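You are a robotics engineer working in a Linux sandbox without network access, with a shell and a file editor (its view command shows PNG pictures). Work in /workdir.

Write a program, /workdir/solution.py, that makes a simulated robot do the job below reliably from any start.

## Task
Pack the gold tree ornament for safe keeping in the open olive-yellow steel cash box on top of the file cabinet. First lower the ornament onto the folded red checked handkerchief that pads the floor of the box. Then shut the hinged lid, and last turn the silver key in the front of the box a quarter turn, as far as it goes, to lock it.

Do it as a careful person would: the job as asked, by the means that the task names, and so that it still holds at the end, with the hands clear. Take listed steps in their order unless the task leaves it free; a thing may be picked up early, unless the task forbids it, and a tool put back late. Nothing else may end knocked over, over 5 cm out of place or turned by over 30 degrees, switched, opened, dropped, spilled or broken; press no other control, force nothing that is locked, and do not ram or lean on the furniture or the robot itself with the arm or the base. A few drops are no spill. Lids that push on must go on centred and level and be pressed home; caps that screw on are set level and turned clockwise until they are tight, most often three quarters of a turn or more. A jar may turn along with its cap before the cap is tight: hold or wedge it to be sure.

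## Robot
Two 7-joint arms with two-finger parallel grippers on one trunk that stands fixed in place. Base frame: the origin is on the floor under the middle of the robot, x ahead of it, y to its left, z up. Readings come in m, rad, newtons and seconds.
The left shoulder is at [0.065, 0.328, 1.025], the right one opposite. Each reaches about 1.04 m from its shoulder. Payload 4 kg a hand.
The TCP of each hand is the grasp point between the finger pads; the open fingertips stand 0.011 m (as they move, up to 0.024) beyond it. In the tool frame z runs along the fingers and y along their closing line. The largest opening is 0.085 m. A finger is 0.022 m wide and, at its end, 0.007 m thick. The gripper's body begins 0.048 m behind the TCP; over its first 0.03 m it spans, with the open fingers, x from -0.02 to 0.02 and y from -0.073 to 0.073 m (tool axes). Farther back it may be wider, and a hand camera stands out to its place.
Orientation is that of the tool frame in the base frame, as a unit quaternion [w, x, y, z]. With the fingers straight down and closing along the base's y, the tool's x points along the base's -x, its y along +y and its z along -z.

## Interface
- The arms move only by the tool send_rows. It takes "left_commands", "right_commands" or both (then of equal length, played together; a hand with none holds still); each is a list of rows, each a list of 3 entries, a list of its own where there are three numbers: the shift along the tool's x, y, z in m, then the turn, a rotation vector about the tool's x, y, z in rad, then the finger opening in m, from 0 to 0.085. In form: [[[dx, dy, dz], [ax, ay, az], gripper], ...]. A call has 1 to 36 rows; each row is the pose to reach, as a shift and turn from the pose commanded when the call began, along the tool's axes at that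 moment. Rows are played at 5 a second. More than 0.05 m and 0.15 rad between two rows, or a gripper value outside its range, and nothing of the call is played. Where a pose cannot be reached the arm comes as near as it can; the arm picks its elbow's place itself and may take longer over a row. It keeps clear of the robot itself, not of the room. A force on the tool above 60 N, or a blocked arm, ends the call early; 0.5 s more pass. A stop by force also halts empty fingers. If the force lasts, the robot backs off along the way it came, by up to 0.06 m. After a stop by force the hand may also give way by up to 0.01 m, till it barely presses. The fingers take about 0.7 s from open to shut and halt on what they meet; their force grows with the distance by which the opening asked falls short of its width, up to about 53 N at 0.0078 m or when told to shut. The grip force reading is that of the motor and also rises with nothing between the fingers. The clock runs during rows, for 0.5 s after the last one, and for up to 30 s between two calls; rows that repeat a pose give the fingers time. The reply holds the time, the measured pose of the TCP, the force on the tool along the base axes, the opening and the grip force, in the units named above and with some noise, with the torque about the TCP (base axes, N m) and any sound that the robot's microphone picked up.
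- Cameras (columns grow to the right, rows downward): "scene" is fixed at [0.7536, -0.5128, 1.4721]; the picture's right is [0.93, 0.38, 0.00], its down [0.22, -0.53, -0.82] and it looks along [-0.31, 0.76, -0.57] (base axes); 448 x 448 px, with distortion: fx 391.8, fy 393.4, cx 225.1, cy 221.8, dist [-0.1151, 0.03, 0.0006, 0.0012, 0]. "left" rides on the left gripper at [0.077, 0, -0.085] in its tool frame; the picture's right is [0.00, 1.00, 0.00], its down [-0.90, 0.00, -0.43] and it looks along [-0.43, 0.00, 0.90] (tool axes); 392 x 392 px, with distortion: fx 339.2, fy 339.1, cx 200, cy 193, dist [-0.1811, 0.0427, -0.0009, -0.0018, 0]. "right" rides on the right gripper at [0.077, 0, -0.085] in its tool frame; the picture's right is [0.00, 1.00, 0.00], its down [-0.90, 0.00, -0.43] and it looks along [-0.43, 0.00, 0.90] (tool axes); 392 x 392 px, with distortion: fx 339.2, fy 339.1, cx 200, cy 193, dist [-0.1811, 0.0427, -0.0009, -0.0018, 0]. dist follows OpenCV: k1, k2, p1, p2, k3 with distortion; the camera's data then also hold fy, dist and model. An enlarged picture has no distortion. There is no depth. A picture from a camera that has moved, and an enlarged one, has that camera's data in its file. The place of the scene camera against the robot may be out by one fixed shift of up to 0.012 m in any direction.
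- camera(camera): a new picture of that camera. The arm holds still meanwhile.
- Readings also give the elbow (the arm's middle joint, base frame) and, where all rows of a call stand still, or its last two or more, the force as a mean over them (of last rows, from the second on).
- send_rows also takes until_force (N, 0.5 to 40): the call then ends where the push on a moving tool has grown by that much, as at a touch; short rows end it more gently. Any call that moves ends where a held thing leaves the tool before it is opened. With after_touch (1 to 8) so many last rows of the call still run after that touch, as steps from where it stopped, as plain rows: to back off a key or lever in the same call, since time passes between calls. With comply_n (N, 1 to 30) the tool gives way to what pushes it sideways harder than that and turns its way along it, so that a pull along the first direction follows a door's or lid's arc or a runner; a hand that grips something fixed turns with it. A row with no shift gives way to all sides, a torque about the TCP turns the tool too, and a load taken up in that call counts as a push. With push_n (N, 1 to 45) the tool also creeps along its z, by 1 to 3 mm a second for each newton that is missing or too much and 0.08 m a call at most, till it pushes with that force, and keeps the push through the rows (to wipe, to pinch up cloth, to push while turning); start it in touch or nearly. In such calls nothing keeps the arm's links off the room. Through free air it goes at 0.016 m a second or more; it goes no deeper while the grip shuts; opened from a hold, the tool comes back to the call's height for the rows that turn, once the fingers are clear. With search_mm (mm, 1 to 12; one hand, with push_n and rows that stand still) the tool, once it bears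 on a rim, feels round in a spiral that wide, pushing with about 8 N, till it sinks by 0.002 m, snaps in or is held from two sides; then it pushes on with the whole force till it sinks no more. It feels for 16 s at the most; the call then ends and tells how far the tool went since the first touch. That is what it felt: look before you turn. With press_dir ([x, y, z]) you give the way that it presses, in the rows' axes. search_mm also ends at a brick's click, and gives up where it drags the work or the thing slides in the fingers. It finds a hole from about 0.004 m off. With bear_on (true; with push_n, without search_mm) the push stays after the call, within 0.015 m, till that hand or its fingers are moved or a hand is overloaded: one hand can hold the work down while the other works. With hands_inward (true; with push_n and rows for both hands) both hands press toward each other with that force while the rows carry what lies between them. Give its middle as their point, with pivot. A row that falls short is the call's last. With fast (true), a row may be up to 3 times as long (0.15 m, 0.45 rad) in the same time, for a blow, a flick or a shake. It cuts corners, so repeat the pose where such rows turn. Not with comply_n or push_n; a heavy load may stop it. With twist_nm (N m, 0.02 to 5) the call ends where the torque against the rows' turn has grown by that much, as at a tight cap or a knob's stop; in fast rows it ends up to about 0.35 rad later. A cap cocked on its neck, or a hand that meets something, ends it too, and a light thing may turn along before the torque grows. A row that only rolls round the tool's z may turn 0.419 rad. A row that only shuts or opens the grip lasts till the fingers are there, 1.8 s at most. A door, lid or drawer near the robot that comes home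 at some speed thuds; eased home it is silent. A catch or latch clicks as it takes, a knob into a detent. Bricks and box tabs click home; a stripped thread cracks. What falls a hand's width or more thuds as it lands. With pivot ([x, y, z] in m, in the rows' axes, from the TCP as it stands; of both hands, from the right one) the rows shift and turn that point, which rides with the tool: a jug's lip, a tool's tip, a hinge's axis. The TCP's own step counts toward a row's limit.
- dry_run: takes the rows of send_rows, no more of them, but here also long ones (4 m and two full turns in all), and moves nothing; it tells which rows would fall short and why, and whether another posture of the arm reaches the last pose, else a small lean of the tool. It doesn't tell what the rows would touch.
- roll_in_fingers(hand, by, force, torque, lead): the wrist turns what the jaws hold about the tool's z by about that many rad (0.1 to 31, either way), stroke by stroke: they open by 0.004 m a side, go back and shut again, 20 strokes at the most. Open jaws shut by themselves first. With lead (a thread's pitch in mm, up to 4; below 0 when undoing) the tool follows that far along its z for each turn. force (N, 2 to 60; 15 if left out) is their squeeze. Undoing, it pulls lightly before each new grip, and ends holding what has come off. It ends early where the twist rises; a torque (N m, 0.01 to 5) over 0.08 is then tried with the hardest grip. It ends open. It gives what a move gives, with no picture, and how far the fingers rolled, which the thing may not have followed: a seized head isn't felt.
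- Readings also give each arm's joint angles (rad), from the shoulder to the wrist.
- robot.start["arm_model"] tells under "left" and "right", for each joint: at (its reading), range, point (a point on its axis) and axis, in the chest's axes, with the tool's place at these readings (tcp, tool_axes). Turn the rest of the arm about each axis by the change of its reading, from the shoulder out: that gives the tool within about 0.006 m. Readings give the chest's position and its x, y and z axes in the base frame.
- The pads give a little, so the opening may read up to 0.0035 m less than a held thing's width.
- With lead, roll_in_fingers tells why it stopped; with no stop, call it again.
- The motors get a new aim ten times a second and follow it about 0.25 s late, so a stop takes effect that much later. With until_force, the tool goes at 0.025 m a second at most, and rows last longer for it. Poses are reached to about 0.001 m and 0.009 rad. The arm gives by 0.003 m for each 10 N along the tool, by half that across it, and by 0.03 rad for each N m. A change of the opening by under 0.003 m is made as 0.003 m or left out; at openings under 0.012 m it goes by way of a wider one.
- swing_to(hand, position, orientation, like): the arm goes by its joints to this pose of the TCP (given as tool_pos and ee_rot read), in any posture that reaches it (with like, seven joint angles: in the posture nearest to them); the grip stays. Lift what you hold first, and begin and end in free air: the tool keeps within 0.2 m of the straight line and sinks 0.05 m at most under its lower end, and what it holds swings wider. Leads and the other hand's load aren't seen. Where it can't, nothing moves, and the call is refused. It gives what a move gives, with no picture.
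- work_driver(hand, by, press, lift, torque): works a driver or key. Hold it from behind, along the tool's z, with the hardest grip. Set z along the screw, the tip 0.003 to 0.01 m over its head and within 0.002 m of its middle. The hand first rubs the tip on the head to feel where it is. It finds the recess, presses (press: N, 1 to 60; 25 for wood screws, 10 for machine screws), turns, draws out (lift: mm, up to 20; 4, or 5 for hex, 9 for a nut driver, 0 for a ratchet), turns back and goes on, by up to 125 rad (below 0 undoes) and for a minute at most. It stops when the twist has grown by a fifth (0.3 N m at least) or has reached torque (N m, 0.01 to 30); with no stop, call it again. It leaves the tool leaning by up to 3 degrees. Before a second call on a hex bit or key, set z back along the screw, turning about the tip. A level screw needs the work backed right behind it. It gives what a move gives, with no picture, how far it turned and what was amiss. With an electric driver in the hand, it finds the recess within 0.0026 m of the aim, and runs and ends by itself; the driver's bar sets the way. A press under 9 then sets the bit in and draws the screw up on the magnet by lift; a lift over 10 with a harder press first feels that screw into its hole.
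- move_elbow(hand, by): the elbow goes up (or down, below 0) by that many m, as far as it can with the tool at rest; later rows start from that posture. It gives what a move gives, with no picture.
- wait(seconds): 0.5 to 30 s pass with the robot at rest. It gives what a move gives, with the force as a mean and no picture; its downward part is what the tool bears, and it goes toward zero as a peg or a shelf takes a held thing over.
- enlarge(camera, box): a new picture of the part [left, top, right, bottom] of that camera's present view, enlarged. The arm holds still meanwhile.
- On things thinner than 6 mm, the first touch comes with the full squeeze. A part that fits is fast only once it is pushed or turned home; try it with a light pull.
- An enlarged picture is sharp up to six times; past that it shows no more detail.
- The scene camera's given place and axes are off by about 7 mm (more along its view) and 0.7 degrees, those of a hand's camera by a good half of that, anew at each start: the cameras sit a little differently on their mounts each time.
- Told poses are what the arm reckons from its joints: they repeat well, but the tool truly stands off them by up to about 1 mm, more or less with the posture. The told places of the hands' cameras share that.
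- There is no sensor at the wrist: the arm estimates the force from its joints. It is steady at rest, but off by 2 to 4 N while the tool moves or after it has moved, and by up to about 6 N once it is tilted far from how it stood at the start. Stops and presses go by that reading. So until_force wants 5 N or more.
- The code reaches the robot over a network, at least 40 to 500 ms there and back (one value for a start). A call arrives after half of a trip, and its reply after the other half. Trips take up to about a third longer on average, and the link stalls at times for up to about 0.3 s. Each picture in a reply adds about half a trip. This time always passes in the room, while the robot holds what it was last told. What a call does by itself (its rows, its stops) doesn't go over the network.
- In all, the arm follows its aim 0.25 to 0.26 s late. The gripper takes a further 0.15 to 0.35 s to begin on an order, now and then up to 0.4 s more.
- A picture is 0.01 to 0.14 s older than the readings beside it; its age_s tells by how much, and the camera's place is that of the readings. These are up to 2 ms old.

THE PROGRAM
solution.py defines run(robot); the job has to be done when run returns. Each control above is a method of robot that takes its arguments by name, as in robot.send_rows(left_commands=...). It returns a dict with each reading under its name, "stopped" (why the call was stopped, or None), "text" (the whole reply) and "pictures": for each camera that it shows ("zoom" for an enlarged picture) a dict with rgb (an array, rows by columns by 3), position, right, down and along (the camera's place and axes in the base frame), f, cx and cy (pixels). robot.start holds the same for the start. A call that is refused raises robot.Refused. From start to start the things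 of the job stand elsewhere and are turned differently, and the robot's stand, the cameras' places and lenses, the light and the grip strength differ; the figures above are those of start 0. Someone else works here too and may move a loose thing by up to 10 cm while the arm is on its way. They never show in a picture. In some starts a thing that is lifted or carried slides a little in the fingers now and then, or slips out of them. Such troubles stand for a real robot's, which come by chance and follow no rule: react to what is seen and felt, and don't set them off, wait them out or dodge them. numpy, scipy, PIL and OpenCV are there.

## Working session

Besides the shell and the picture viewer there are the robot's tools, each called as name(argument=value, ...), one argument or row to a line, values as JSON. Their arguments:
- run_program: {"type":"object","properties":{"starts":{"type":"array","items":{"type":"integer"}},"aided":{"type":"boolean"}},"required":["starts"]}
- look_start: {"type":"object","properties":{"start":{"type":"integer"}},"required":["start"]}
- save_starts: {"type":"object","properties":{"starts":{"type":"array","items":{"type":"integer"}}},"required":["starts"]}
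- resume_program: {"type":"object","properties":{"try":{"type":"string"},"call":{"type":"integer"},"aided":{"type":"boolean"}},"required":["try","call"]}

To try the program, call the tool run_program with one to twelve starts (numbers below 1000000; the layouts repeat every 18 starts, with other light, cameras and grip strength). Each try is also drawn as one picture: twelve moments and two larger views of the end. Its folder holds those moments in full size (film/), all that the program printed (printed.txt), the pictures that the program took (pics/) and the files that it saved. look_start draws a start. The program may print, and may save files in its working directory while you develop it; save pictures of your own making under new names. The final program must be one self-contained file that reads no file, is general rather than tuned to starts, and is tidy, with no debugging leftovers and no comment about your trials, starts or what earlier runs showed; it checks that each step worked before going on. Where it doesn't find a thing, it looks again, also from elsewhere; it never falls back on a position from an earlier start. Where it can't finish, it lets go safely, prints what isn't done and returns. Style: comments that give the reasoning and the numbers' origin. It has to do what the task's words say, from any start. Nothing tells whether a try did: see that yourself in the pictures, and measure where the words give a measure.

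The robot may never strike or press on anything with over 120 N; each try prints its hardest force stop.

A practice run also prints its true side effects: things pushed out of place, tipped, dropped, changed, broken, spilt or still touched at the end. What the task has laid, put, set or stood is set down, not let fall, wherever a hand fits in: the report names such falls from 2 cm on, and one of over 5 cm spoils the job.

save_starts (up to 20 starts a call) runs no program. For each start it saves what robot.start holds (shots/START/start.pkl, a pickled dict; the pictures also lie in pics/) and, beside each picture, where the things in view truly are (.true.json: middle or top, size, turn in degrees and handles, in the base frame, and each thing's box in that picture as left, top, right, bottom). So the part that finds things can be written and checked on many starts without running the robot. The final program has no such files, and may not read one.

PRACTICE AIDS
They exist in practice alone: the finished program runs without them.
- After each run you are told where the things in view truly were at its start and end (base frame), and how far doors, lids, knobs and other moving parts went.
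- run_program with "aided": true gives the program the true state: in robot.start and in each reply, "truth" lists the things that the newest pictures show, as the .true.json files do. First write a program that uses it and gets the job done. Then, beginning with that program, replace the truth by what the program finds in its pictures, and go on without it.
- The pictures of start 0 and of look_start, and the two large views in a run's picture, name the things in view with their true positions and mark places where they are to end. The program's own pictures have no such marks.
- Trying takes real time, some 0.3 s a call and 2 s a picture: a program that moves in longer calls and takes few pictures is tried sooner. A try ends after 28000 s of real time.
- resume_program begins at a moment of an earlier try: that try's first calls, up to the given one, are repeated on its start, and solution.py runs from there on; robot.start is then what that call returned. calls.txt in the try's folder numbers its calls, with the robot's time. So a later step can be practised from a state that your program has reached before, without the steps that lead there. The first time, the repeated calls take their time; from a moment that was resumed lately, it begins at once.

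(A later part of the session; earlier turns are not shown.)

View /workdir/dev/ov_scene_0.png

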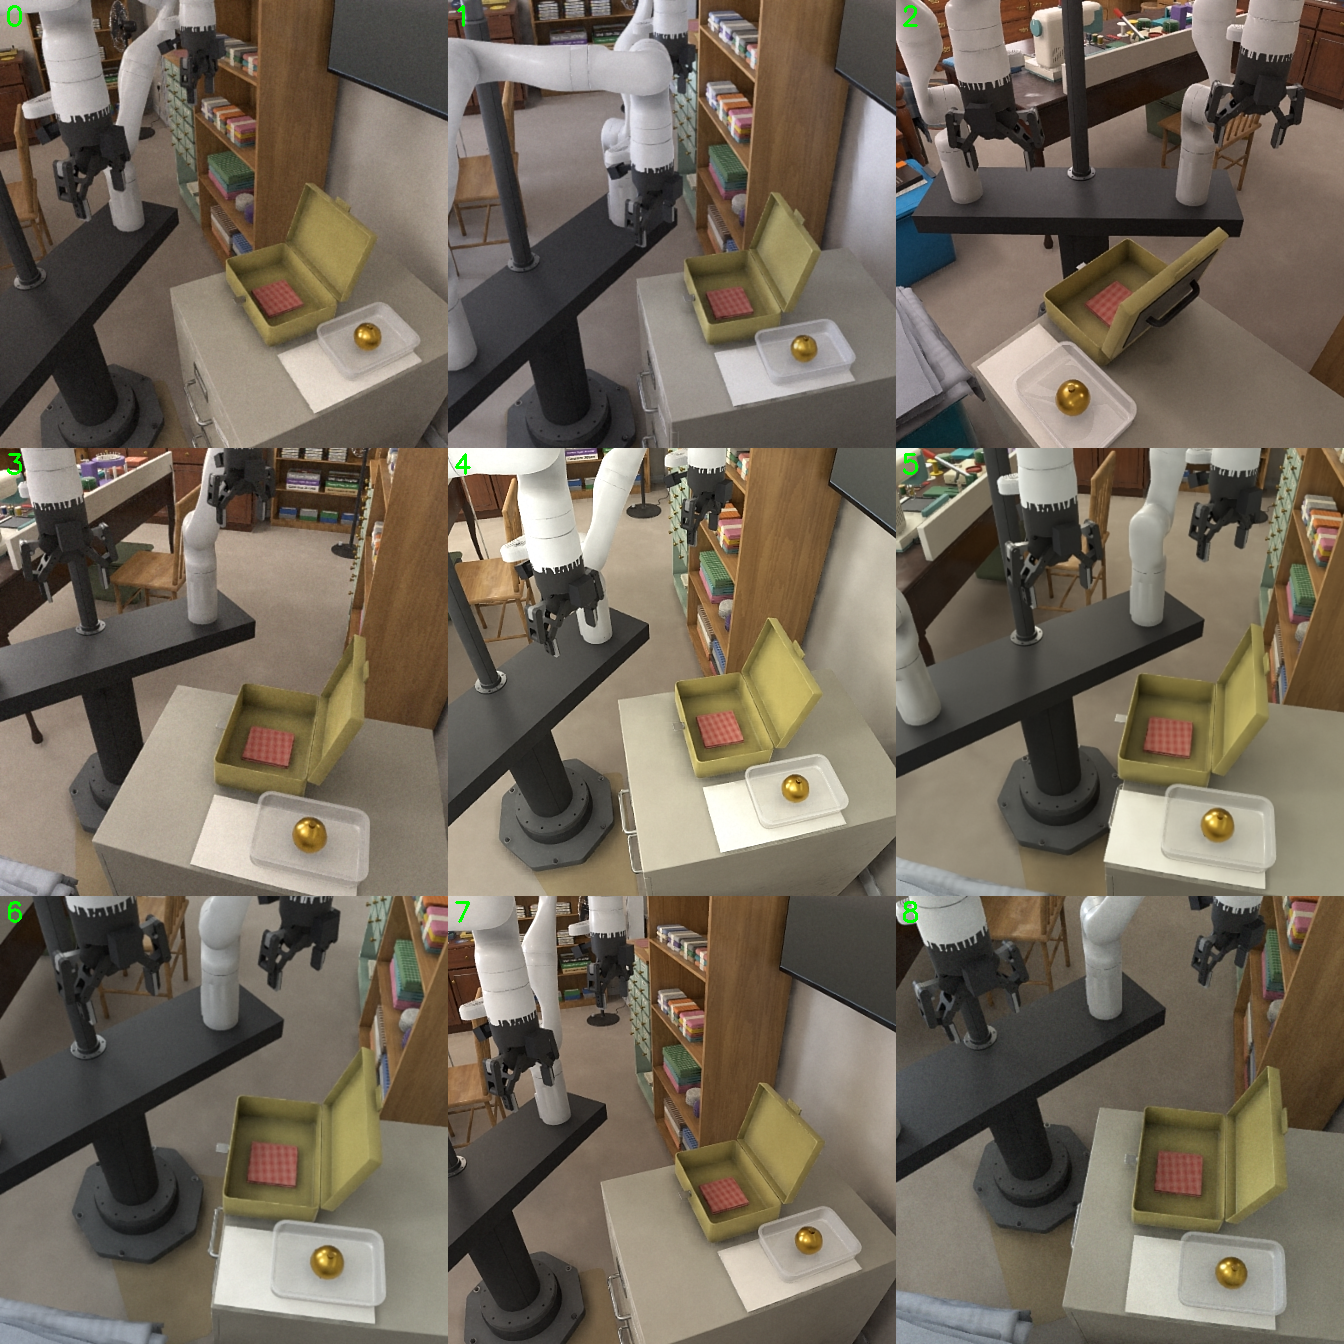

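View /workdir/dev/ov_scene_1.png

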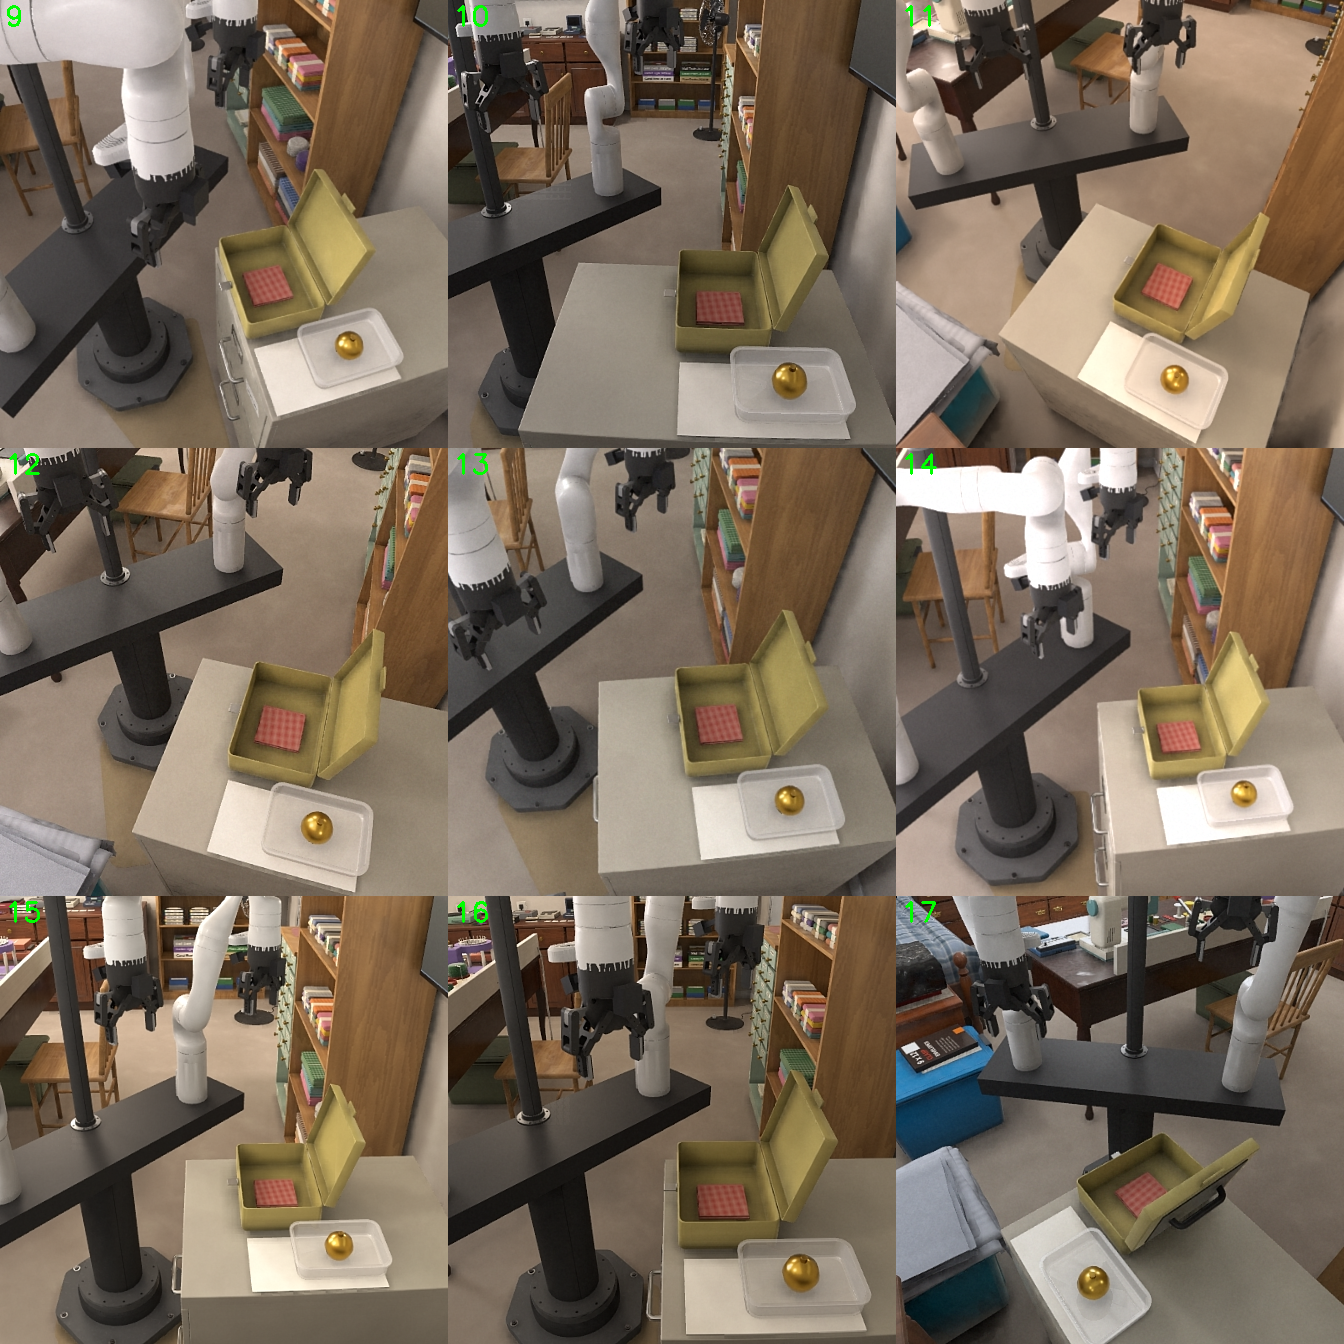

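View /workdir/dev/ov_left_0.png

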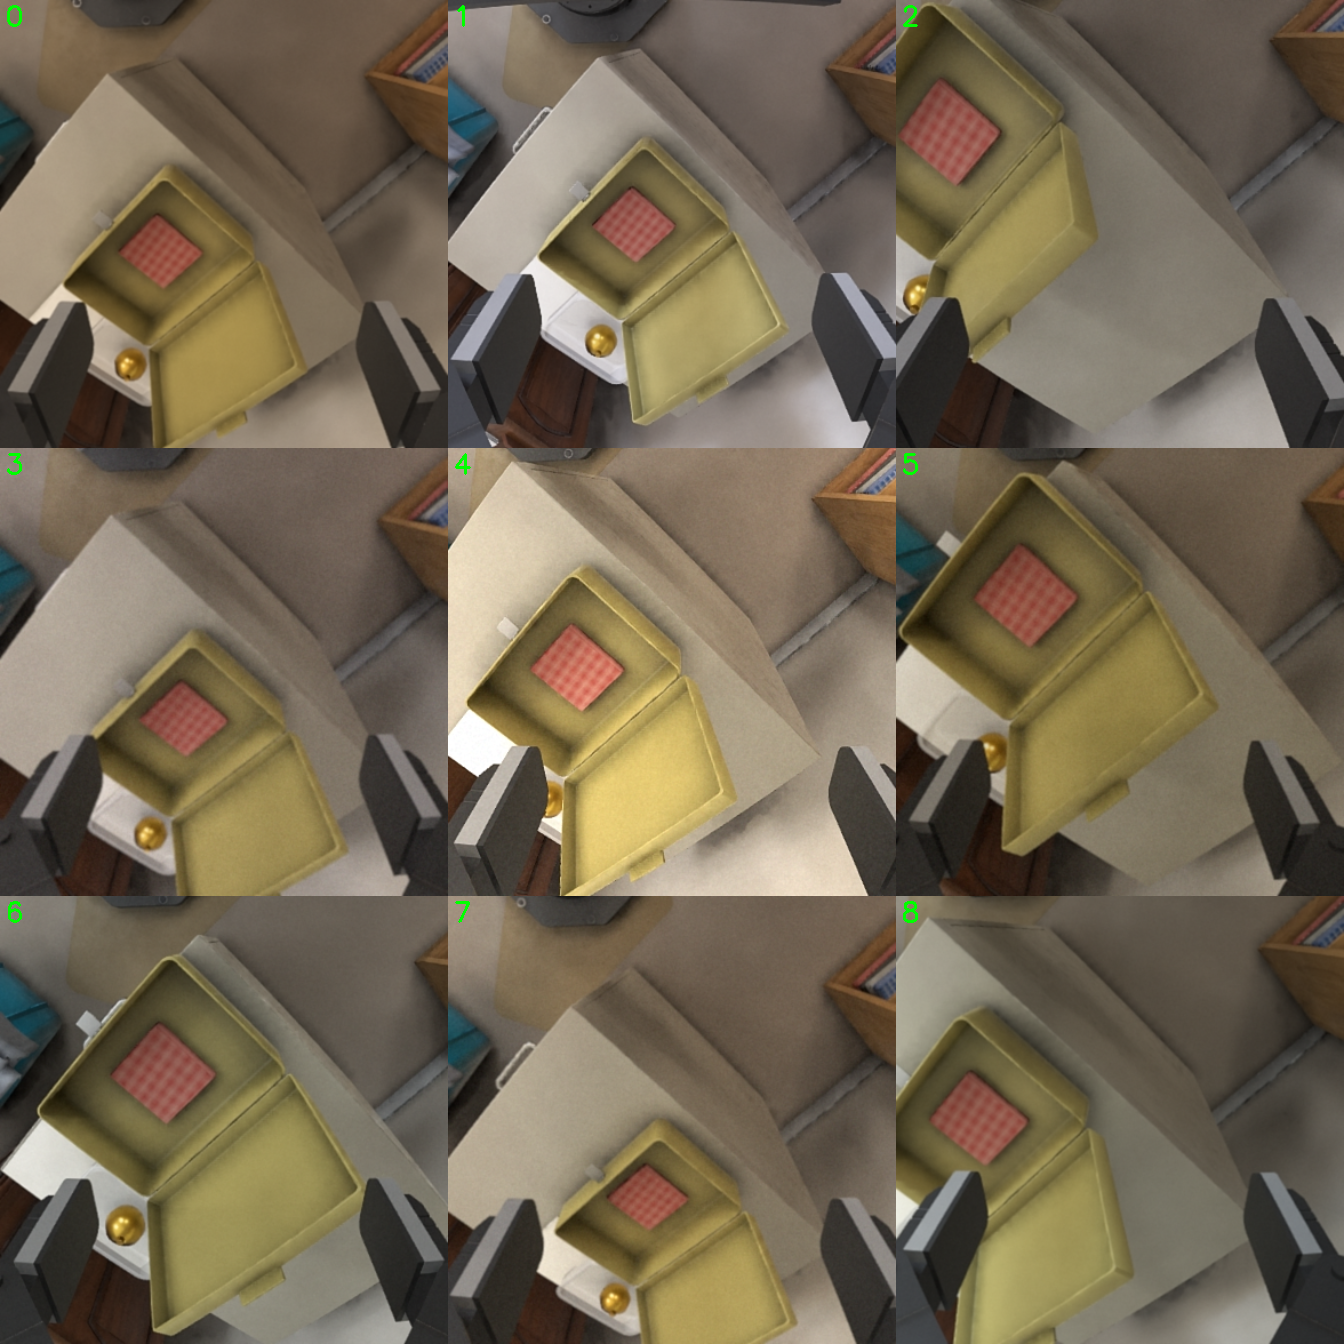

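View /workdir/dev/ov_right_0.png

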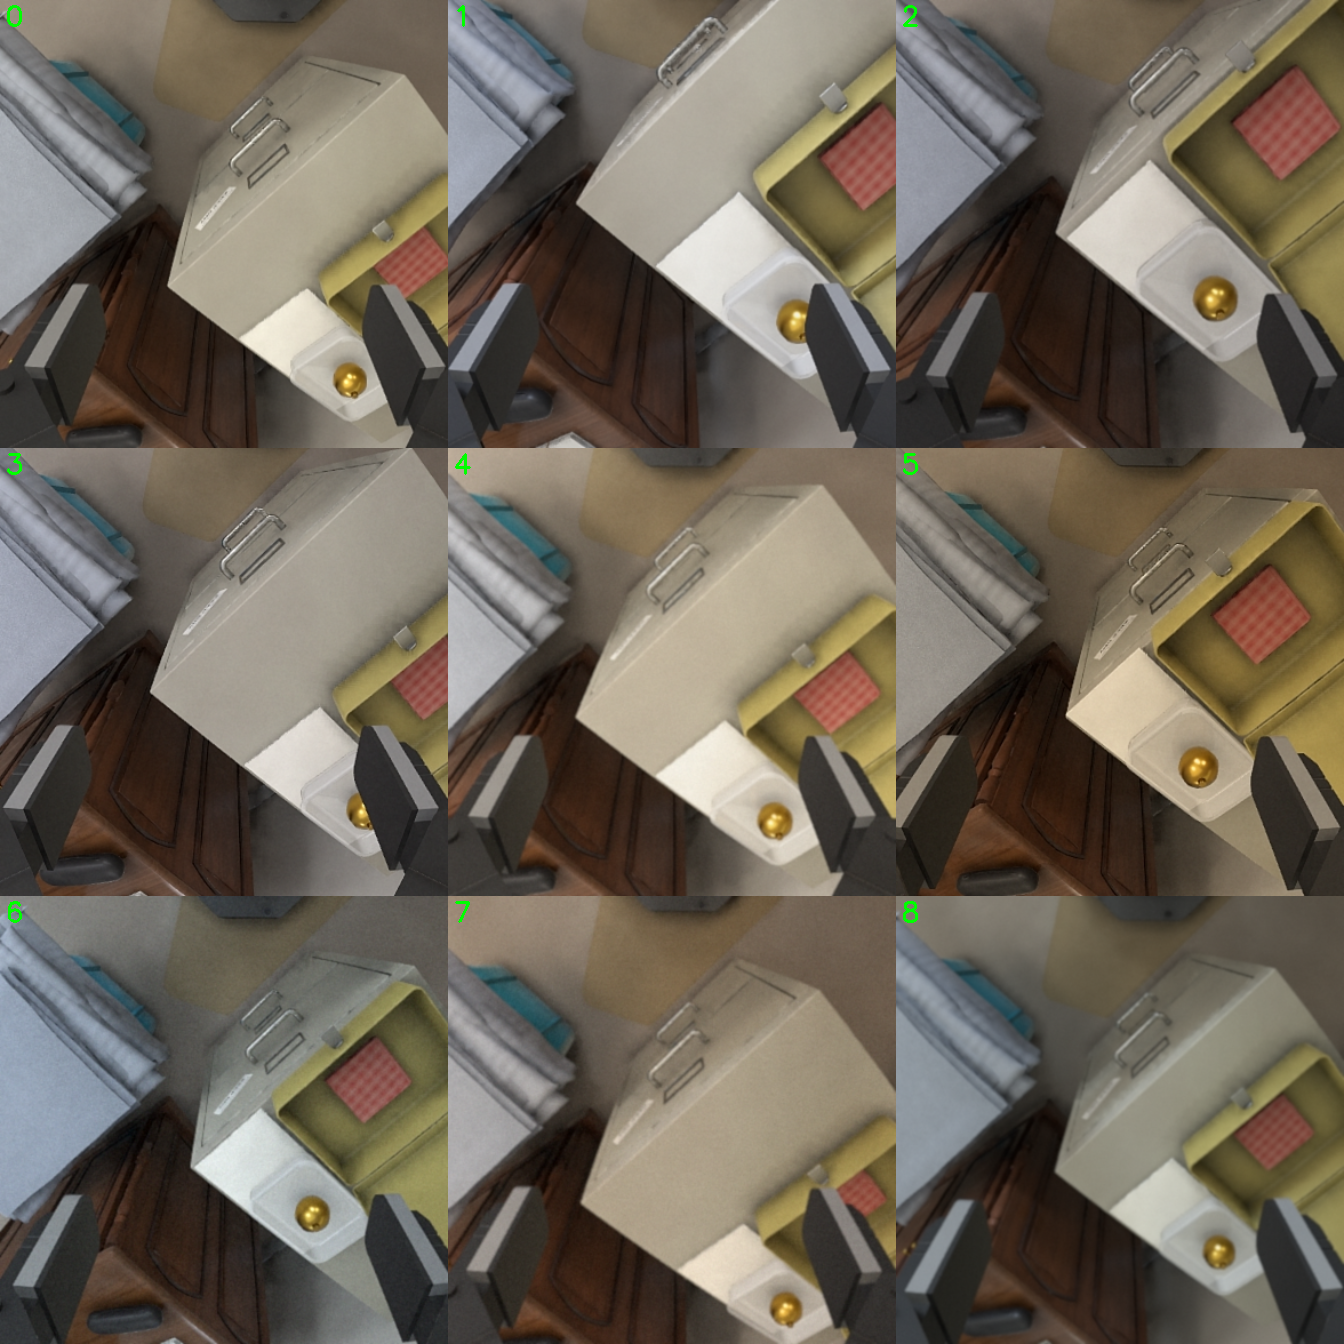

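```bash
cd /workdir; cat > dev/base.py <<'E'
import numpy as np, cv2, pickle
from scipy.spatial.transform import Rotation as Rot
Z=np.array([0,0,1.])
def unit(v):
    v=np.asarray(v,float); return v/np.linalg.norm(v)
def qmat(q): return Rot.from_quat([q[1],q[2],q[3],q[0]]).as_matrix()
def matq(R):
    x,y,z,w=Rot.from_matrix(R).as_quat(); return [float(w),float(x),float(y),float(z)]
def rv(v): return Rot.from_rotvec(v).as_matrix()
def vr(R): return Rot.from_matrix(R).as_rotvec()
def frame(z,y):
    z=unit(z); y=unit(y-z*(y@z)); return np.column_stack([np.cross(y,z),y,z])
class Bot:
    def __init__(s,robot):
        s.r=robot; s.last=robot.start; s.n=0
        s.grip={h:min(0.085,robot.start[h+'_grip_width']) for h in('left','right')}
    def pose(s,h): return np.array(s.last[h+'_tool_pos']),qmat(s.last[h+'_ee_rot'])
    def note(s,r,tag=''):
        s.last=r
        return r
    def path(s,h,poses,grip=None,step=0.04,turn=0.12,hold=0,**kw):
        if grip is not None: s.grip[h]=grip
        p,R=s.pose(h); way=[]
        for p1,R1 in poses:
            w=vr(R.T@R1); n=max(1,int(np.ceil(max(np.linalg.norm(p1-p)/step,np.linalg.norm(w)/turn))))
            way+=[(p+(p1-p)*k/n,R@rv(w*k/n)) for k in range(1,n+1)]
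            p,R=p1,R1
        way+=[way[-1]]*hold
        while way:
            p0,R0=s.pose(h)
            rows=[[(R0.T@(p-p0)).tolist(),vr(R0.T@R).tolist(),s.grip[h]] for p,R in way[:36]]
            way=way[36:]
            r=s.note(s.r.send_rows(**{h+'_commands':rows},**kw))
            if r['stopped']: break
        p,R=s.pose(h)
        print('move',h,'err %.4f %.3f'%(np.linalg.norm(p-poses[-1][0]),np.linalg.norm(vr(R.T@poses[-1][1]))),'stop',r['stopped'],'F',r[h+'_contact_force'],'T',r[h+'_ft_torque'],'w',r[h+'_grip_width'],r[h+'_gripper_force'],'q',r[h+'_joint angles'],'t',r['clock'],[l for l in r['text'].split('\n') if not l.startswith(('left_','right_','clock','chest'))])
        return r
    def go(s,h,p,R,**kw): return s.path(h,[(np.array(p),R)],**kw)
    def shot(s,cam,tag,box=None):
        r=s.r.camera(camera=cam) if box is None else s.r.enlarge(camera=cam,box=box)
        pickle.dump(r,open(f'{s.n:02d}_{tag}.pkl','wb')); s.n+=1
        return r
def truth(r,name):
    for t in r['truth']:
        if t['name']==name: return t
E
cat dev/base.py > solution.py; cat >> solution.py <<'E'
def run(robot):
    b=Bot(robot)
    print(robot.start['truth'])
    print([m for m in dir(robot) if not m.startswith('_')])
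    c=np.array(truth(robot.start,'folded handkerchief')['centre']); c[2]=0.733
    u=unit([1,1,0]); v=np.cross(Z,u)
    def P(a,l,h): return c+a*u+l*v+h*Z
    def look(h,cam,target,yy):
        # camera at cam looking at target
        a=unit(target-cam); y=unit(yy-a*(yy@a))
        F=frame(a,y)@rv([0,0.4445,0])
        return cam-F@np.array([0.077,0,-0.085]),F
    r=robot.dry_run(right_commands=[[[-0.8,0,0.2],[0,0,0],0.085]]); print(r)
    p,R=look('right',P(-0.25,0,0.40),P(0,0,0.05),v)
    r=b.go('right',p,R); print(r['text']); print(r.keys(), r['pictures'].keys())
    b.shot('right','a')
    p,R=look('right',P(-0.24,0,0.20),P(-0.09,0,0.045),v)
    b.go('right',p,R); b.shot('right','b'); r=b.shot('right','bz',[140,130,260,250]); print(r['text'],{k:{a:x for a,x in p.items() if a!='rgb'} for k,p in r['pictures'].items()})
    p,R=look('right',P(-0.16,0,0.25),P(-0.11,0,0.045),v)
    b.go('right',p,R); b.shot('right','c'); b.shot('right','cz',[140,130,260,250])
    p,R=look('right',P(-0.1,0,0.36),P(0.14,0,0.24),v)
    b.go('right',p,R); b.shot('right','d'); b.shot('right','dz',[120,110,280,270])
    p,R=look('right',P(-0.15,-0.25,0.36),P(0.1,0,0.17),v)
    b.go('right',p,R); b.shot('right','e')
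    p,R=look('right',P(-0.1,-0.22,0.25),P(0.11,-0.21,0.04),v)
    b.go('right',p,R); b.shot('right','f'); b.shot('right','fz',[140,130,260,250])
    b.shot('scene','s'); b.shot('scene','sz',[210,170,430,390])
E
```

```text
(no output)
```

run_program(
  starts=[0],
  aided=true,
)

```text
start 0: the program ran to its end; ended at 18 s after 19 calls; force stops 0; side effects: none; picture: runs/002_start0/film.png
truly, at the start (base frame, m): tree ornament middle [0.819, 0.112, 0.77], turned -135.0 degrees; folded handkerchief middle [0.593, 0.182, 0.741], turned -135.0 degrees; cash box lid middle [0.688, 0.278, 0.886], turned to 105.0 degrees (shut 0.0, open 105.0); cash box key middle [0.521, 0.111, 0.778], turned to 90.0 degrees (shut 0.0, open 90.0)
truly, at the end (base frame, m): tree ornament middle [0.819, 0.112, 0.77], turned -135.0 degrees; folded handkerchief middle [0.593, 0.182, 0.741], turned -135.0 degrees; cash box lid middle [0.688, 0.278, 0.886], turned to 105.0 degrees (shut 0.0, open 105.0); cash box key middle [0.521, 0.111, 0.778], turned to 90.0 degrees (shut 0.0, open 90.0); cash box middle [0.593, 0.182, 0.768], turned -45.0 degrees; writing pad middle [0.793, 0.067, 0.735], turned -45.0 degrees; clear tray middle [0.819, 0.112, 0.757], turned -45.0 degrees
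truly, parts that move: cash box lid turns from 0 (shut) to 105 (open) degrees: 105 at the start, 105 to 105 on the way, 105 at the end; cash box key turns from 0 (shut) to 90 (open) degrees: 90 at the start, 90 to 90 on the way, 90 at the end
_ft_torque: [0.06, -0.24, 0.01]
right_grip_width: 0.0851
right_gripper_force: 0.2
right_joint angles: [0.6, 0.553, -0.298, 1.093, 0.169, 1.346, 3.065]
right_elbow: [0.2447, -0.21, 1.3839]
right joints allow a turn about the tool's z of: [6.283, 0.0]
chest position: [-0.0002, 0.0001, 1.0251]
chest axes: [[1.0, 0.0, 0.0], [0.0, 1.0, 0.0], [0.0, 0.0, 1.0]]
dict_keys(['stopped', 'text', 'clock', 'left_tool_pos', 'left_ee_rot', 'left_contact_force', 'left_ft_torque', 'left_grip_width', 'left_gripper_force', 'left_joint angles', 'left_elbow', 'right_tool_pos', 'right_ee_rot', 'right_contact_force', 'right_ft_torque', 'right_grip_width', 'right_gripper_force', 'right_joint angles', 'right_elbow', "right joints allow a turn about the tool's z of", 'chest position', 'chest axes', 'truth', 'pictures']) dict_keys([])
move right err 0.0010 0.006 stop None F [-0.2, -0.5, 0.1] T [-0.03, -0.19, 0.01] w 0.0851 0.1 q [0.487, 0.688, -0.429, 1.58, 0.457, 0.63, 2.812] t 4.6 ["right joints allow a turn about the tool's z of: [6.283, -0.698]"]
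3.23 times; it has an f, cx and cy of its own {'zoom': {'position': array([0.425 , 0.0122, 0.932 ]), 'right': array([-0.7079,  0.7063,  0.0043]), 'down': array([0.5076, 0.5046, 0.6984]), 'along': array([ 0.4911,  0.4966, -0.7157]), 'f': 1094.4, 'cx': 195.6, 'cy': 205.6, 'age_s': 0.077}}
move right err 0.0008 0.010 stop None F [-0.2, -0.8, 0.3] T [0.16, -0.11, -0.14] w 0.0851 0.0 q [0.688, 1.194, -0.447, 0.407, 0.4, 1.785, 3.058] t 7.6 ["right joints allow a turn about the tool's z of: [6.283, 0.0]"]
move right err 0.0015 0.005 stop None F [0.4, -0.8, -1.0] T [-0.06, -0.09, 0.26] w 0.0851 0.0 q [0.513, 0.691, -0.518, 1.068, 0.475, 0.808, 2.899] t 10.8 ["right joints allow a turn about the tool's z of: [6.283, -0.349]"]
move right err 0.0971 0.350 stop None F [0.8, -0.1, 0.2] T [0.0, -0.1, 0.41] w 0.0851 0.1 q [0.126, 1.321, -2.161, 0.887, 1.58, 1.576, 3.054] t 14.6 ['right hand out of reach, approached as far as the arm can: row 4 (row 4: joint 7 at its end (1 is at the shoulder); short by 0.032 m and 0.122 rad)', "right joints allow a turn about the tool's z of: [6.109, 0.0]"]
move right err 0.1686 0.341 stop None F [1.7, -1.1, 0.6] T [0.05, 0.05, 0.39] w 0.0851 0.0 q [0.122, 1.326, -2.131, 0.866, 1.585, 1.574, 3.061] t 16.1 ['right hand out of reach, approached as far as the arm can: row 1 (row 1: joint 7 at its end (1 is at the shoulder); short by 0.017 m and 0.035 rad)', "right joints allow a turn about the tool's z of: [6.109, 0.0]"]
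```

```bash
cd /workdir; ls runs/002_start0 runs/002_start0/pics; head -c 2500 runs/002_start0/printed.txt; cat runs/002_start0/calls.txt | cut -c1-200; cat > dev/mont.py <<'E'
import sys,pickle,glob,cv2,numpy as np
# mont.py out cols size files...
out,cols,size=sys.argv[1],int(sys.argv[2]),int(sys.argv[3]); ims=[]
for f in sys.argv[4:]:
    if f.endswith('.pkl'):
        r=pickle.load(open(f,'rb')); im=(list(r['pictures'].values())[0] if 'pictures' in r else r)['rgb'][:,:,::-1]
    else: im=cv2.imread(f)
    im=cv2.resize(np.ascontiguousarray(im),(size,size*im.shape[0]//im.shape[1]),interpolation=cv2.INTER_CUBIC)
    c=np.zeros((size,size,3),np.uint8); c[:min(size,im.shape[0])]=im[:size]; im=c
    cv2.putText(im,'/'.join(f.split('/')[1:])[-34:],(3,14),0,0.45,(0,255,0),1); ims.append(im)
while len(ims)%cols: ims.append(np.zeros_like(ims[0]))
cv2.imwrite(out,np.vstack([np.hstack(ims[i:i+cols]) for i in range(0,len(ims),cols)]))
E
python3 dev/mont.py dev/m.png 3 450 runs/002_start0/0[0-7]*.pkl runs/002_start0/11*.pkl
```

```text
runs/002_start0:
00_a.pkl
01_b.pkl
02_bz.pkl
03_c.pkl
04_cz.pkl
05_d.pkl
06_dz.pkl
07_e.pkl
08_f.pkl
09_fz.pkl
10_s.pkl
11_sz.pkl
calls.txt
film
film.png
pics
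printed.txt
solution.py

runs/002_start0/pics:
000_left.json
000_left.png
000_right.json
000_right.png
000_scene.json
000_scene.png
003_right.json
003_right.png
005_right.json
005_right.png
006_zoom.json
006_zoom.png
009_right.json
009_right.png
010_zoom.json
010_zoom.png
013_right.json
013_right.png
014_zoom.json
014_zoom.png
016_right.json
016_right.png
019_right.json
019_right.png
020_zoom.json
020_zoom.png
021_scene.json
021_scene.png
022_zoom.json
022_zoom.png
[{'name': 'tree ornament', 'centre': [0.819, 0.112, 0.77], 'size': [0.062, 0.062, 0.058], 'yaw': -135.0, 'tilt': 0, 'foot_top_z': [0.741, 0.799]}, {'name': 'folded handkerchief', 'centre': [0.593, 0.182, 0.741], 'size': [0.1, 0.1, 0.009], 'yaw': -135.0, 'tilt': 0, 'foot_top_z': [0.737, 0.746]}, {'name': 'cash box lid', 'centre': [0.688, 0.278, 0.886], 'handles': [[0.705, 0.295, 0.98]], 'moves': 'turns', 'axis': [-0.71, 0.71, 0.0], 'pivot': [0.656, 0.246, 0.803], 'now': 105.0, 'shut_open': [0.0, 105.0]}, {'name': 'cash box key', 'centre': [0.521, 0.111, 0.778], 'handles': [[0.515, 0.105, 0.778]], 'moves': 'turns', 'axis': [0.71, 0.71, 0.0], 'pivot': [0.529, 0.119, 0.778], 'now': 90.0, 'shut_open': [0.0, 90.0]}]
['Refused', 'start']
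{'stopped': None, 'text': 'right hand would fall short: row 1 (row 1: joint 4, 6 at its end (1 is at the shoulder); short by 0.519 m and 0.0 rad; no clear posture reaches the last pose from here)', 'right hand would fall short': 'row 1 (row 1: joint 4, 6 at its end (1 is at the shoulder); short by 0.519 m and 0.0 rad; no clear posture reaches the last pose from here)', 'truth': [{'name': 'tree ornament', 'centre': [0.819, 0.112, 0.77], 'size': [0.062, 0.062, 0.058], 'yaw': -135.0, 'tilt': 0, 'foot_top_z': [0.741, 0.799]}, {'name': 'folded handkerchief', 'centre': [0.593, 0.182, 0.741], 'size': [0.1, 0.1, 0.009], 'yaw': -135.0, 'tilt': 0, 'foot_top_z': [0.737, 0.746]}, {'name': 'cash box lid', 'centre': [0.688, 0.278, 0.886], 'handles': [[0.705, 0.295, 0.98]], 'moves': 'turns', 'axis': [-0.71, 0.71, 0.0], 'pivot': [0.656, 0.246, 0.803], 'now': 105.0, 'shut_open': [0.0, 105.0]}, {'name': 'cash box key', 'centre': [0.521, 0.111, 0.778], 'handles': [[0.515, 0.105, 0.778]], 'moves': 'turns', 'axis': [0.71, 0.71, 0.0], 'pivot': [0.529, 0.119, 0.778], 'now': 90.0, 'shut_open': [0.0, 90.0]}], 'pictures': {}}
move right err 0.0010 0.007 stop None F [-1.2, -0.1, 0.5] T [0.06, -0.24, 0.01] w 0.0851 0.2 q [0.6, 0.553, -0.298, 1.093, 0.169, 1.346, 3.065] t 2.4 ["right joints allow a turn about the tool's z of: [6.283, 0.0]"]
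clock: 2.4
left_tool_pos: [0.3589, 0.2872, 1.1998]
left_ee_rot: [0.0, 0.0, 1.0, 0.0]
left_contact_force: [0.2, 0.6, 0.4]
left_ft_torque: [-0.08, 0.05, 0.03]
left_grip_width: 0.0851
left_gripper_force: 0.0
left_joint angles: [2.011, -0.469, 1.143, 1.407, 0.452, 1.908, 2.389]
left_elbow: [0.1469, 0.4941, 1.403]
right_tool_pos: [0.4801, 0.0703, 1.0626]
right_ee_rot: [0.079, -0.384, 0.92, 0.033]
right_contact_force: [-1.2, -01 0.2 s dry_run
2 2.4 s send_rows
3 2.6 s camera
4 4.6 s send_rows
5 4.9 s camera
6 5.3 s enlarge
7 7.6 s send_rows
8 7.9 s camera
9 8.3 s enlarge
10 10.8 s send_rows
11 11.1 s camera
12 11.5 s enlarge
13 14.6 s send_rows
14 15.0 s camera
15 16.1 s send_rows
16 16.4 s camera
17 16.8 s enlarge
18 17.2 s camera
19 17.6 s enlarge
```

View /workdir/dev/m.png

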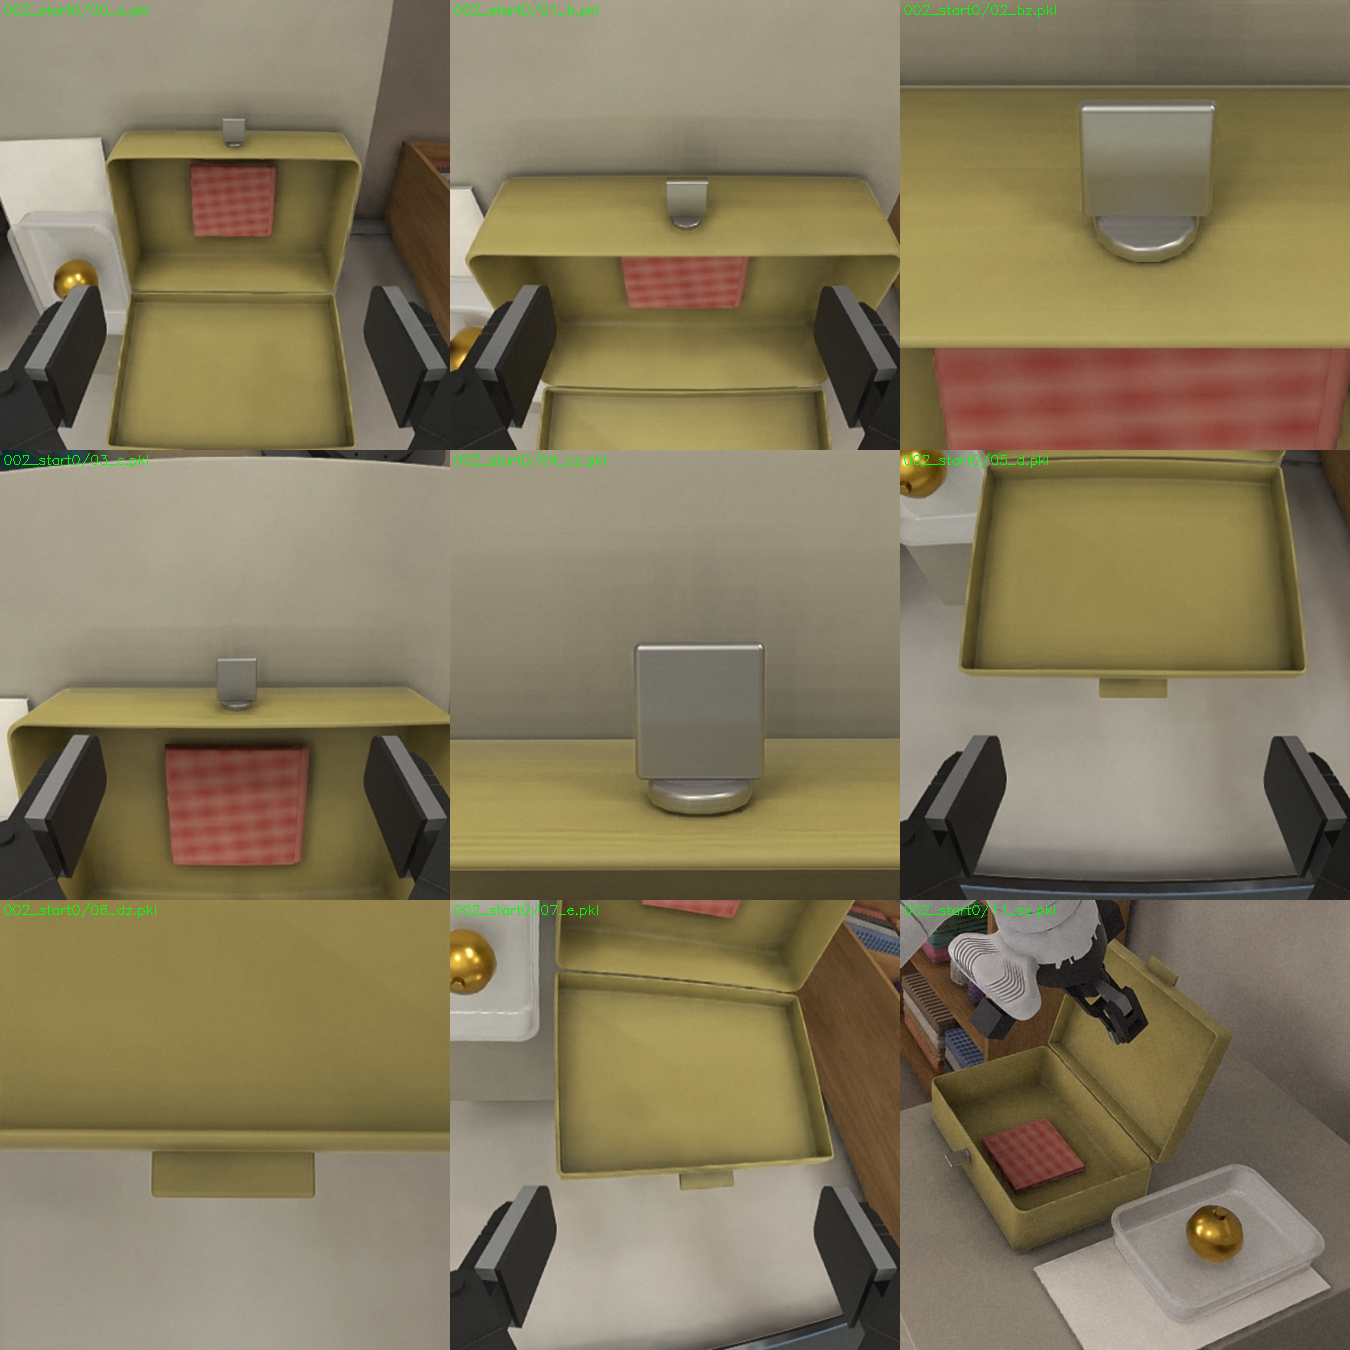

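```bash
cd /workdir; cat dev/base.py > solution.py; cat >> solution.py <<'E'
def run(robot):
    b=Bot(robot)
    b.go('right',[0.35,-0.25,1.05],frame([0,0,-1],np.array([0,1,0])))
    # left hand looks level at the right hand
    p,R=b.pose('left')
    Rl=frame([0.0,-0.9,-0.43],np.array([-1.0,0,0]))
    Rl=frame([0.0,-0.9,-0.43],np.array([1.0,0,0]))
    r=robot.swing_to(hand='left',position=[0.35,0.12,1.0],orientation=matq(Rl)); b.note(r); print(r['text'])
    b.shot('left','a'); b.shot('scene','s')
    b.go('right',[0.35,-0.25,1.05],frame([0,0,-1],np.array([1,0.0,0])),grip=0.085)
    b.shot('left','b')
    b.go('right',[0.35,-0.25,1.05],frame([0,0,-1],np.array([1,0.0,0])),grip=0.004,hold=5)
    b.shot('left','c'); b.shot('right','d')
    b.go('right',[0.35,-0.25,1.05],frame([0,0,-1],np.array([1,0.0,0])),grip=0.05,hold=5)
    b.shot('left','e'); b.shot('right','f')
E
sed -i 's/Rl=frame(\[0.0,-0.9,-0.43\],np.array(\[1.0,0,0\]))/Rl=frame([0.0,-0.9,0.43],np.array([-1.0,0,0]))/; s/position=\[0.35,0.12,1.0\]/position=[0.35,0.06,1.1]/' solution.py
```

```text
(no output)
```

run_program(
  starts=[10],
  aided=true,
)

```text
start 10: the program crashed; ended at 2 s after 2 calls; force stops 0; side effects: none; picture: runs/003_start10/film.png
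truly, at the start (base frame, m): tree ornament middle [0.893, 0.115, 0.77], turned -135.0 degrees; folded handkerchief middle [0.667, 0.186, 0.741], turned -135.0 degrees; cash box lid middle [0.762, 0.282, 0.886], turned to 105.0 degrees (shut 0.0, open 105.0); cash box key middle [0.595, 0.114, 0.778], turned to 90.0 degrees (shut 0.0, open 90.0)
truly, at the end (base frame, m): tree ornament middle [0.893, 0.115, 0.77], turned -135.0 degrees; folded handkerchief middle [0.667, 0.186, 0.741], turned -135.0 degrees; cash box lid middle [0.762, 0.282, 0.886], turned to 105.0 degrees (shut 0.0, open 105.0); cash box key middle [0.595, 0.114, 0.778], turned to 90.0 degrees (shut 0.0, open 90.0)
truly, parts that move: cash box lid turns from 0 (shut) to 105 (open) degrees: 105 at the start, 105 to 105 on the way, 105 at the end; cash box key turns from 0 (shut) to 90 (open) degrees: 90 at the start, 90 to 90 on the way, 90 at the end
move right err 0.0009 0.002 stop None F [-0.2, 0.9, -0.5] T [-0.21, -0.01, 0.04] w 0.0852 0.0 q [0.387, -0.009, 0.124, 1.857, 0.0, 1.293, 2.878] t 1.9 ["right joints allow a turn about the tool's z of: [5.934, -0.175]"]
Traceback (most recent call last):
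  File "solution.py", line 53, in run
    r=robot.swing_to(hand='left',position=[0.35,0.06,1.1],orientation=matq(Rl)); b.note(r); print(r['text'])
Refused: it found no way there; nothing moved
```

```bash
cd /workdir; cat >> dev/base.py <<'E'
def project(pic,P):
    P=np.atleast_2d(P)-pic['position']
    z=P@pic['along']; x=P@pic['right']/z; y=P@pic['down']/z
    if 'dist' in pic:
        k1,k2,p1,p2,k3=pic['dist']; r2=x*x+y*y; k=1+r2*(k1+r2*(k2+r2*k3))
        x,y=x*k+2*p1*x*y+p2*(r2+2*x*x),y*k+p1*(r2+2*y*y)+2*p2*x*y
    return np.stack([pic['f']*x+pic['cx'],pic.get('fy',pic['f'])*y+pic['cy']],-1)
def ray(pic,uv):
    uv=np.atleast_2d(np.asarray(uv,float))
    K=np.array([[pic['f'],0,pic['cx']],[0,pic.get('fy',pic['f']),pic['cy']],[0,0,1]])
    xy=cv2.undistortPointsIter(uv[:,None],K,np.array(pic.get('dist',np.zeros(5)),float),None,None,(3,30,1e-9))[:,0]
    d=xy[:,:1]*pic['right']+xy[:,1:]*pic['down']+pic['along']
    return d/np.linalg.norm(d,axis=1,keepdims=True)
def zoombox(pic,P,half):
    c=project(pic,P)[0]; n=pic['rgb'].shape[0]; c=np.clip(c,half,n-half)
    return [int(c[0]-half),int(c[1]-half),int(c[0]+half),int(c[1]+half)]
E
cat dev/base.py > solution.py; cat >> solution.py <<'E'
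def run(robot):
    b=Bot(robot)
    sc=robot.start['pictures']['scene']
    p=np.array([0.5,-0.12,0.95]); d=sc['position']-p; d[2]=0; d=unit(d); s=np.cross(Z,d)
    for i,(y,g) in enumerate([(s,0.085),(s,0.05),(s,0.003),(d,0.003),(d,0.085)]):
        b.go('right',p,frame([0,0,-1],y),grip=g,hold=5)
        b.shot('scene','z%d'%i,zoombox(sc,p+0.09*Z,85))
        b.shot('right','r%d'%i)
E
```

```text
(no output)
```

run_program(
  starts=[10],
  aided=true,
)

```text
start 10: the program ran to its end; ended at 13 s after 15 calls; force stops 0; side effects: none; picture: runs/004_start10/film.png
truly, at the start (base frame, m): tree ornament middle [0.893, 0.115, 0.77], turned -135.0 degrees; folded handkerchief middle [0.667, 0.186, 0.741], turned -135.0 degrees; cash box lid middle [0.762, 0.282, 0.886], turned to 105.0 degrees (shut 0.0, open 105.0); cash box key middle [0.595, 0.114, 0.778], turned to 90.0 degrees (shut 0.0, open 90.0)
truly, at the end (base frame, m): tree ornament middle [0.893, 0.115, 0.77], turned -135.0 degrees; folded handkerchief middle [0.667, 0.186, 0.741], turned -135.0 degrees; cash box lid middle [0.762, 0.282, 0.886], turned to 105.0 degrees (shut 0.0, open 105.0); cash box key middle [0.595, 0.114, 0.778], turned to 90.0 degrees (shut 0.0, open 90.0); cash box middle [0.667, 0.186, 0.768], turned -45.0 degrees
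truly, parts that move: cash box lid turns from 0 (shut) to 105 (open) degrees: 105 at the start, 105 to 105 on the way, 105 at the end; cash box key turns from 0 (shut) to 90 (open) degrees: 90 at the start, 90 to 90 on the way, 90 at the end
move right err 0.0004 0.003 stop None F [-0.5, 0.6, -0.5] T [-0.23, -0.11, 0.04] w 0.0852 0.0 q [0.506, 0.501, 0.099, 1.511, -0.052, 1.129, 2.367] t 2.7 ["right joints allow a turn about the tool's z of: [6.283, -1.571]"]
move right err 0.0004 0.003 stop None F [-0.3, 0.7, -0.6] T [-0.24, -0.08, 0.04] w 0.0503 0.0 q [0.506, 0.501, 0.099, 1.511, -0.052, 1.129, 2.367] t 4.7 ["right joints allow a turn about the tool's z of: [6.283, -1.571]"]
move right err 0.0011 0.009 stop None F [-1.1, 0.9, -0.3] T [-0.22, -0.3, 0.1] w 0.0041 0.1 q [0.51, 0.501, 0.101, 1.511, -0.052, 1.129, 2.356] t 6.6 ["right joints allow a turn about the tool's z of: [6.283, -1.571]"]
move right err 0.0009 0.005 stop None F [-0.1, 1.6, -1.2] T [-0.25, -0.17, -0.01] w 0.0041 0.0 q [0.724, 0.525, 0.45, 1.513, -0.244, 1.162, 0.965] t 11.1 ["right joints allow a turn about the tool's z of: [4.712, -3.142]"]
move right err 0.0005 0.004 stop None F [-0.5, 1.5, -1.4] T [-0.3, -0.17, -0.01] w 0.0852 0.0 q [0.752, 0.527, 0.483, 1.522, -0.255, 1.157, 0.974] t 13.0 ["right joints allow a turn about the tool's z of: [4.712, -3.142]"]
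```

```bash
cd /workdir; cat > dev/grid.py <<'E'
import sys; sys.path.insert(0,'dev')
from base import *
import glob
ims=[]
for f in sorted(glob.glob('runs/004_start10/*_z?.pkl')):
    r=pickle.load(open(f,'rb')); pic=r['pictures']['zoom']
    p=np.array(r['right_tool_pos']); R=qmat(r['right_ee_rot'])
    im=cv2.resize(np.clip((pic['rgb']/255.)**0.6*255,0,255).astype(np.uint8)[:,:,::-1],None,fx=1,fy=1)
    d=pic['position']-p; ax=0 if abs(d@R[:,0])<abs(d@R[:,1]) else 1
    o=im.copy()
    for a in np.arange(-0.1,0.101,0.02):
        for z in np.arange(-0.2,0.021,0.02):
            q=project(pic,p+a*R[:,ax]+z*R[:,2])[0]
            cv2.circle(im,(int(q[0]),int(q[1])),1,(0,0,255) if abs(a)<1e-6 or abs(z)<1e-6 else (0,255,0),-1)
    ims.append(im)
r=pickle.load(open('runs/004_start10/05_r2.pkl','rb')); ims.append(cv2.resize(r['pictures']['right']['rgb'][:,:,::-1],ims[0].shape[:2]))
cv2.imwrite('dev/m.png',np.vstack([np.hstack(ims[:3]),np.hstack(ims[3:])]))
E
python3 dev/grid.py
```

```text
Traceback (most recent call last):
  File "/workdir/dev/grid.py", line 7, in <module>
    p=np.array(r['right_tool_pos']); R=qmat(r['right_ee_rot'])
               ~^^^^^^^^^^^^^^^^^^
KeyError: 'right_tool_pos'
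```

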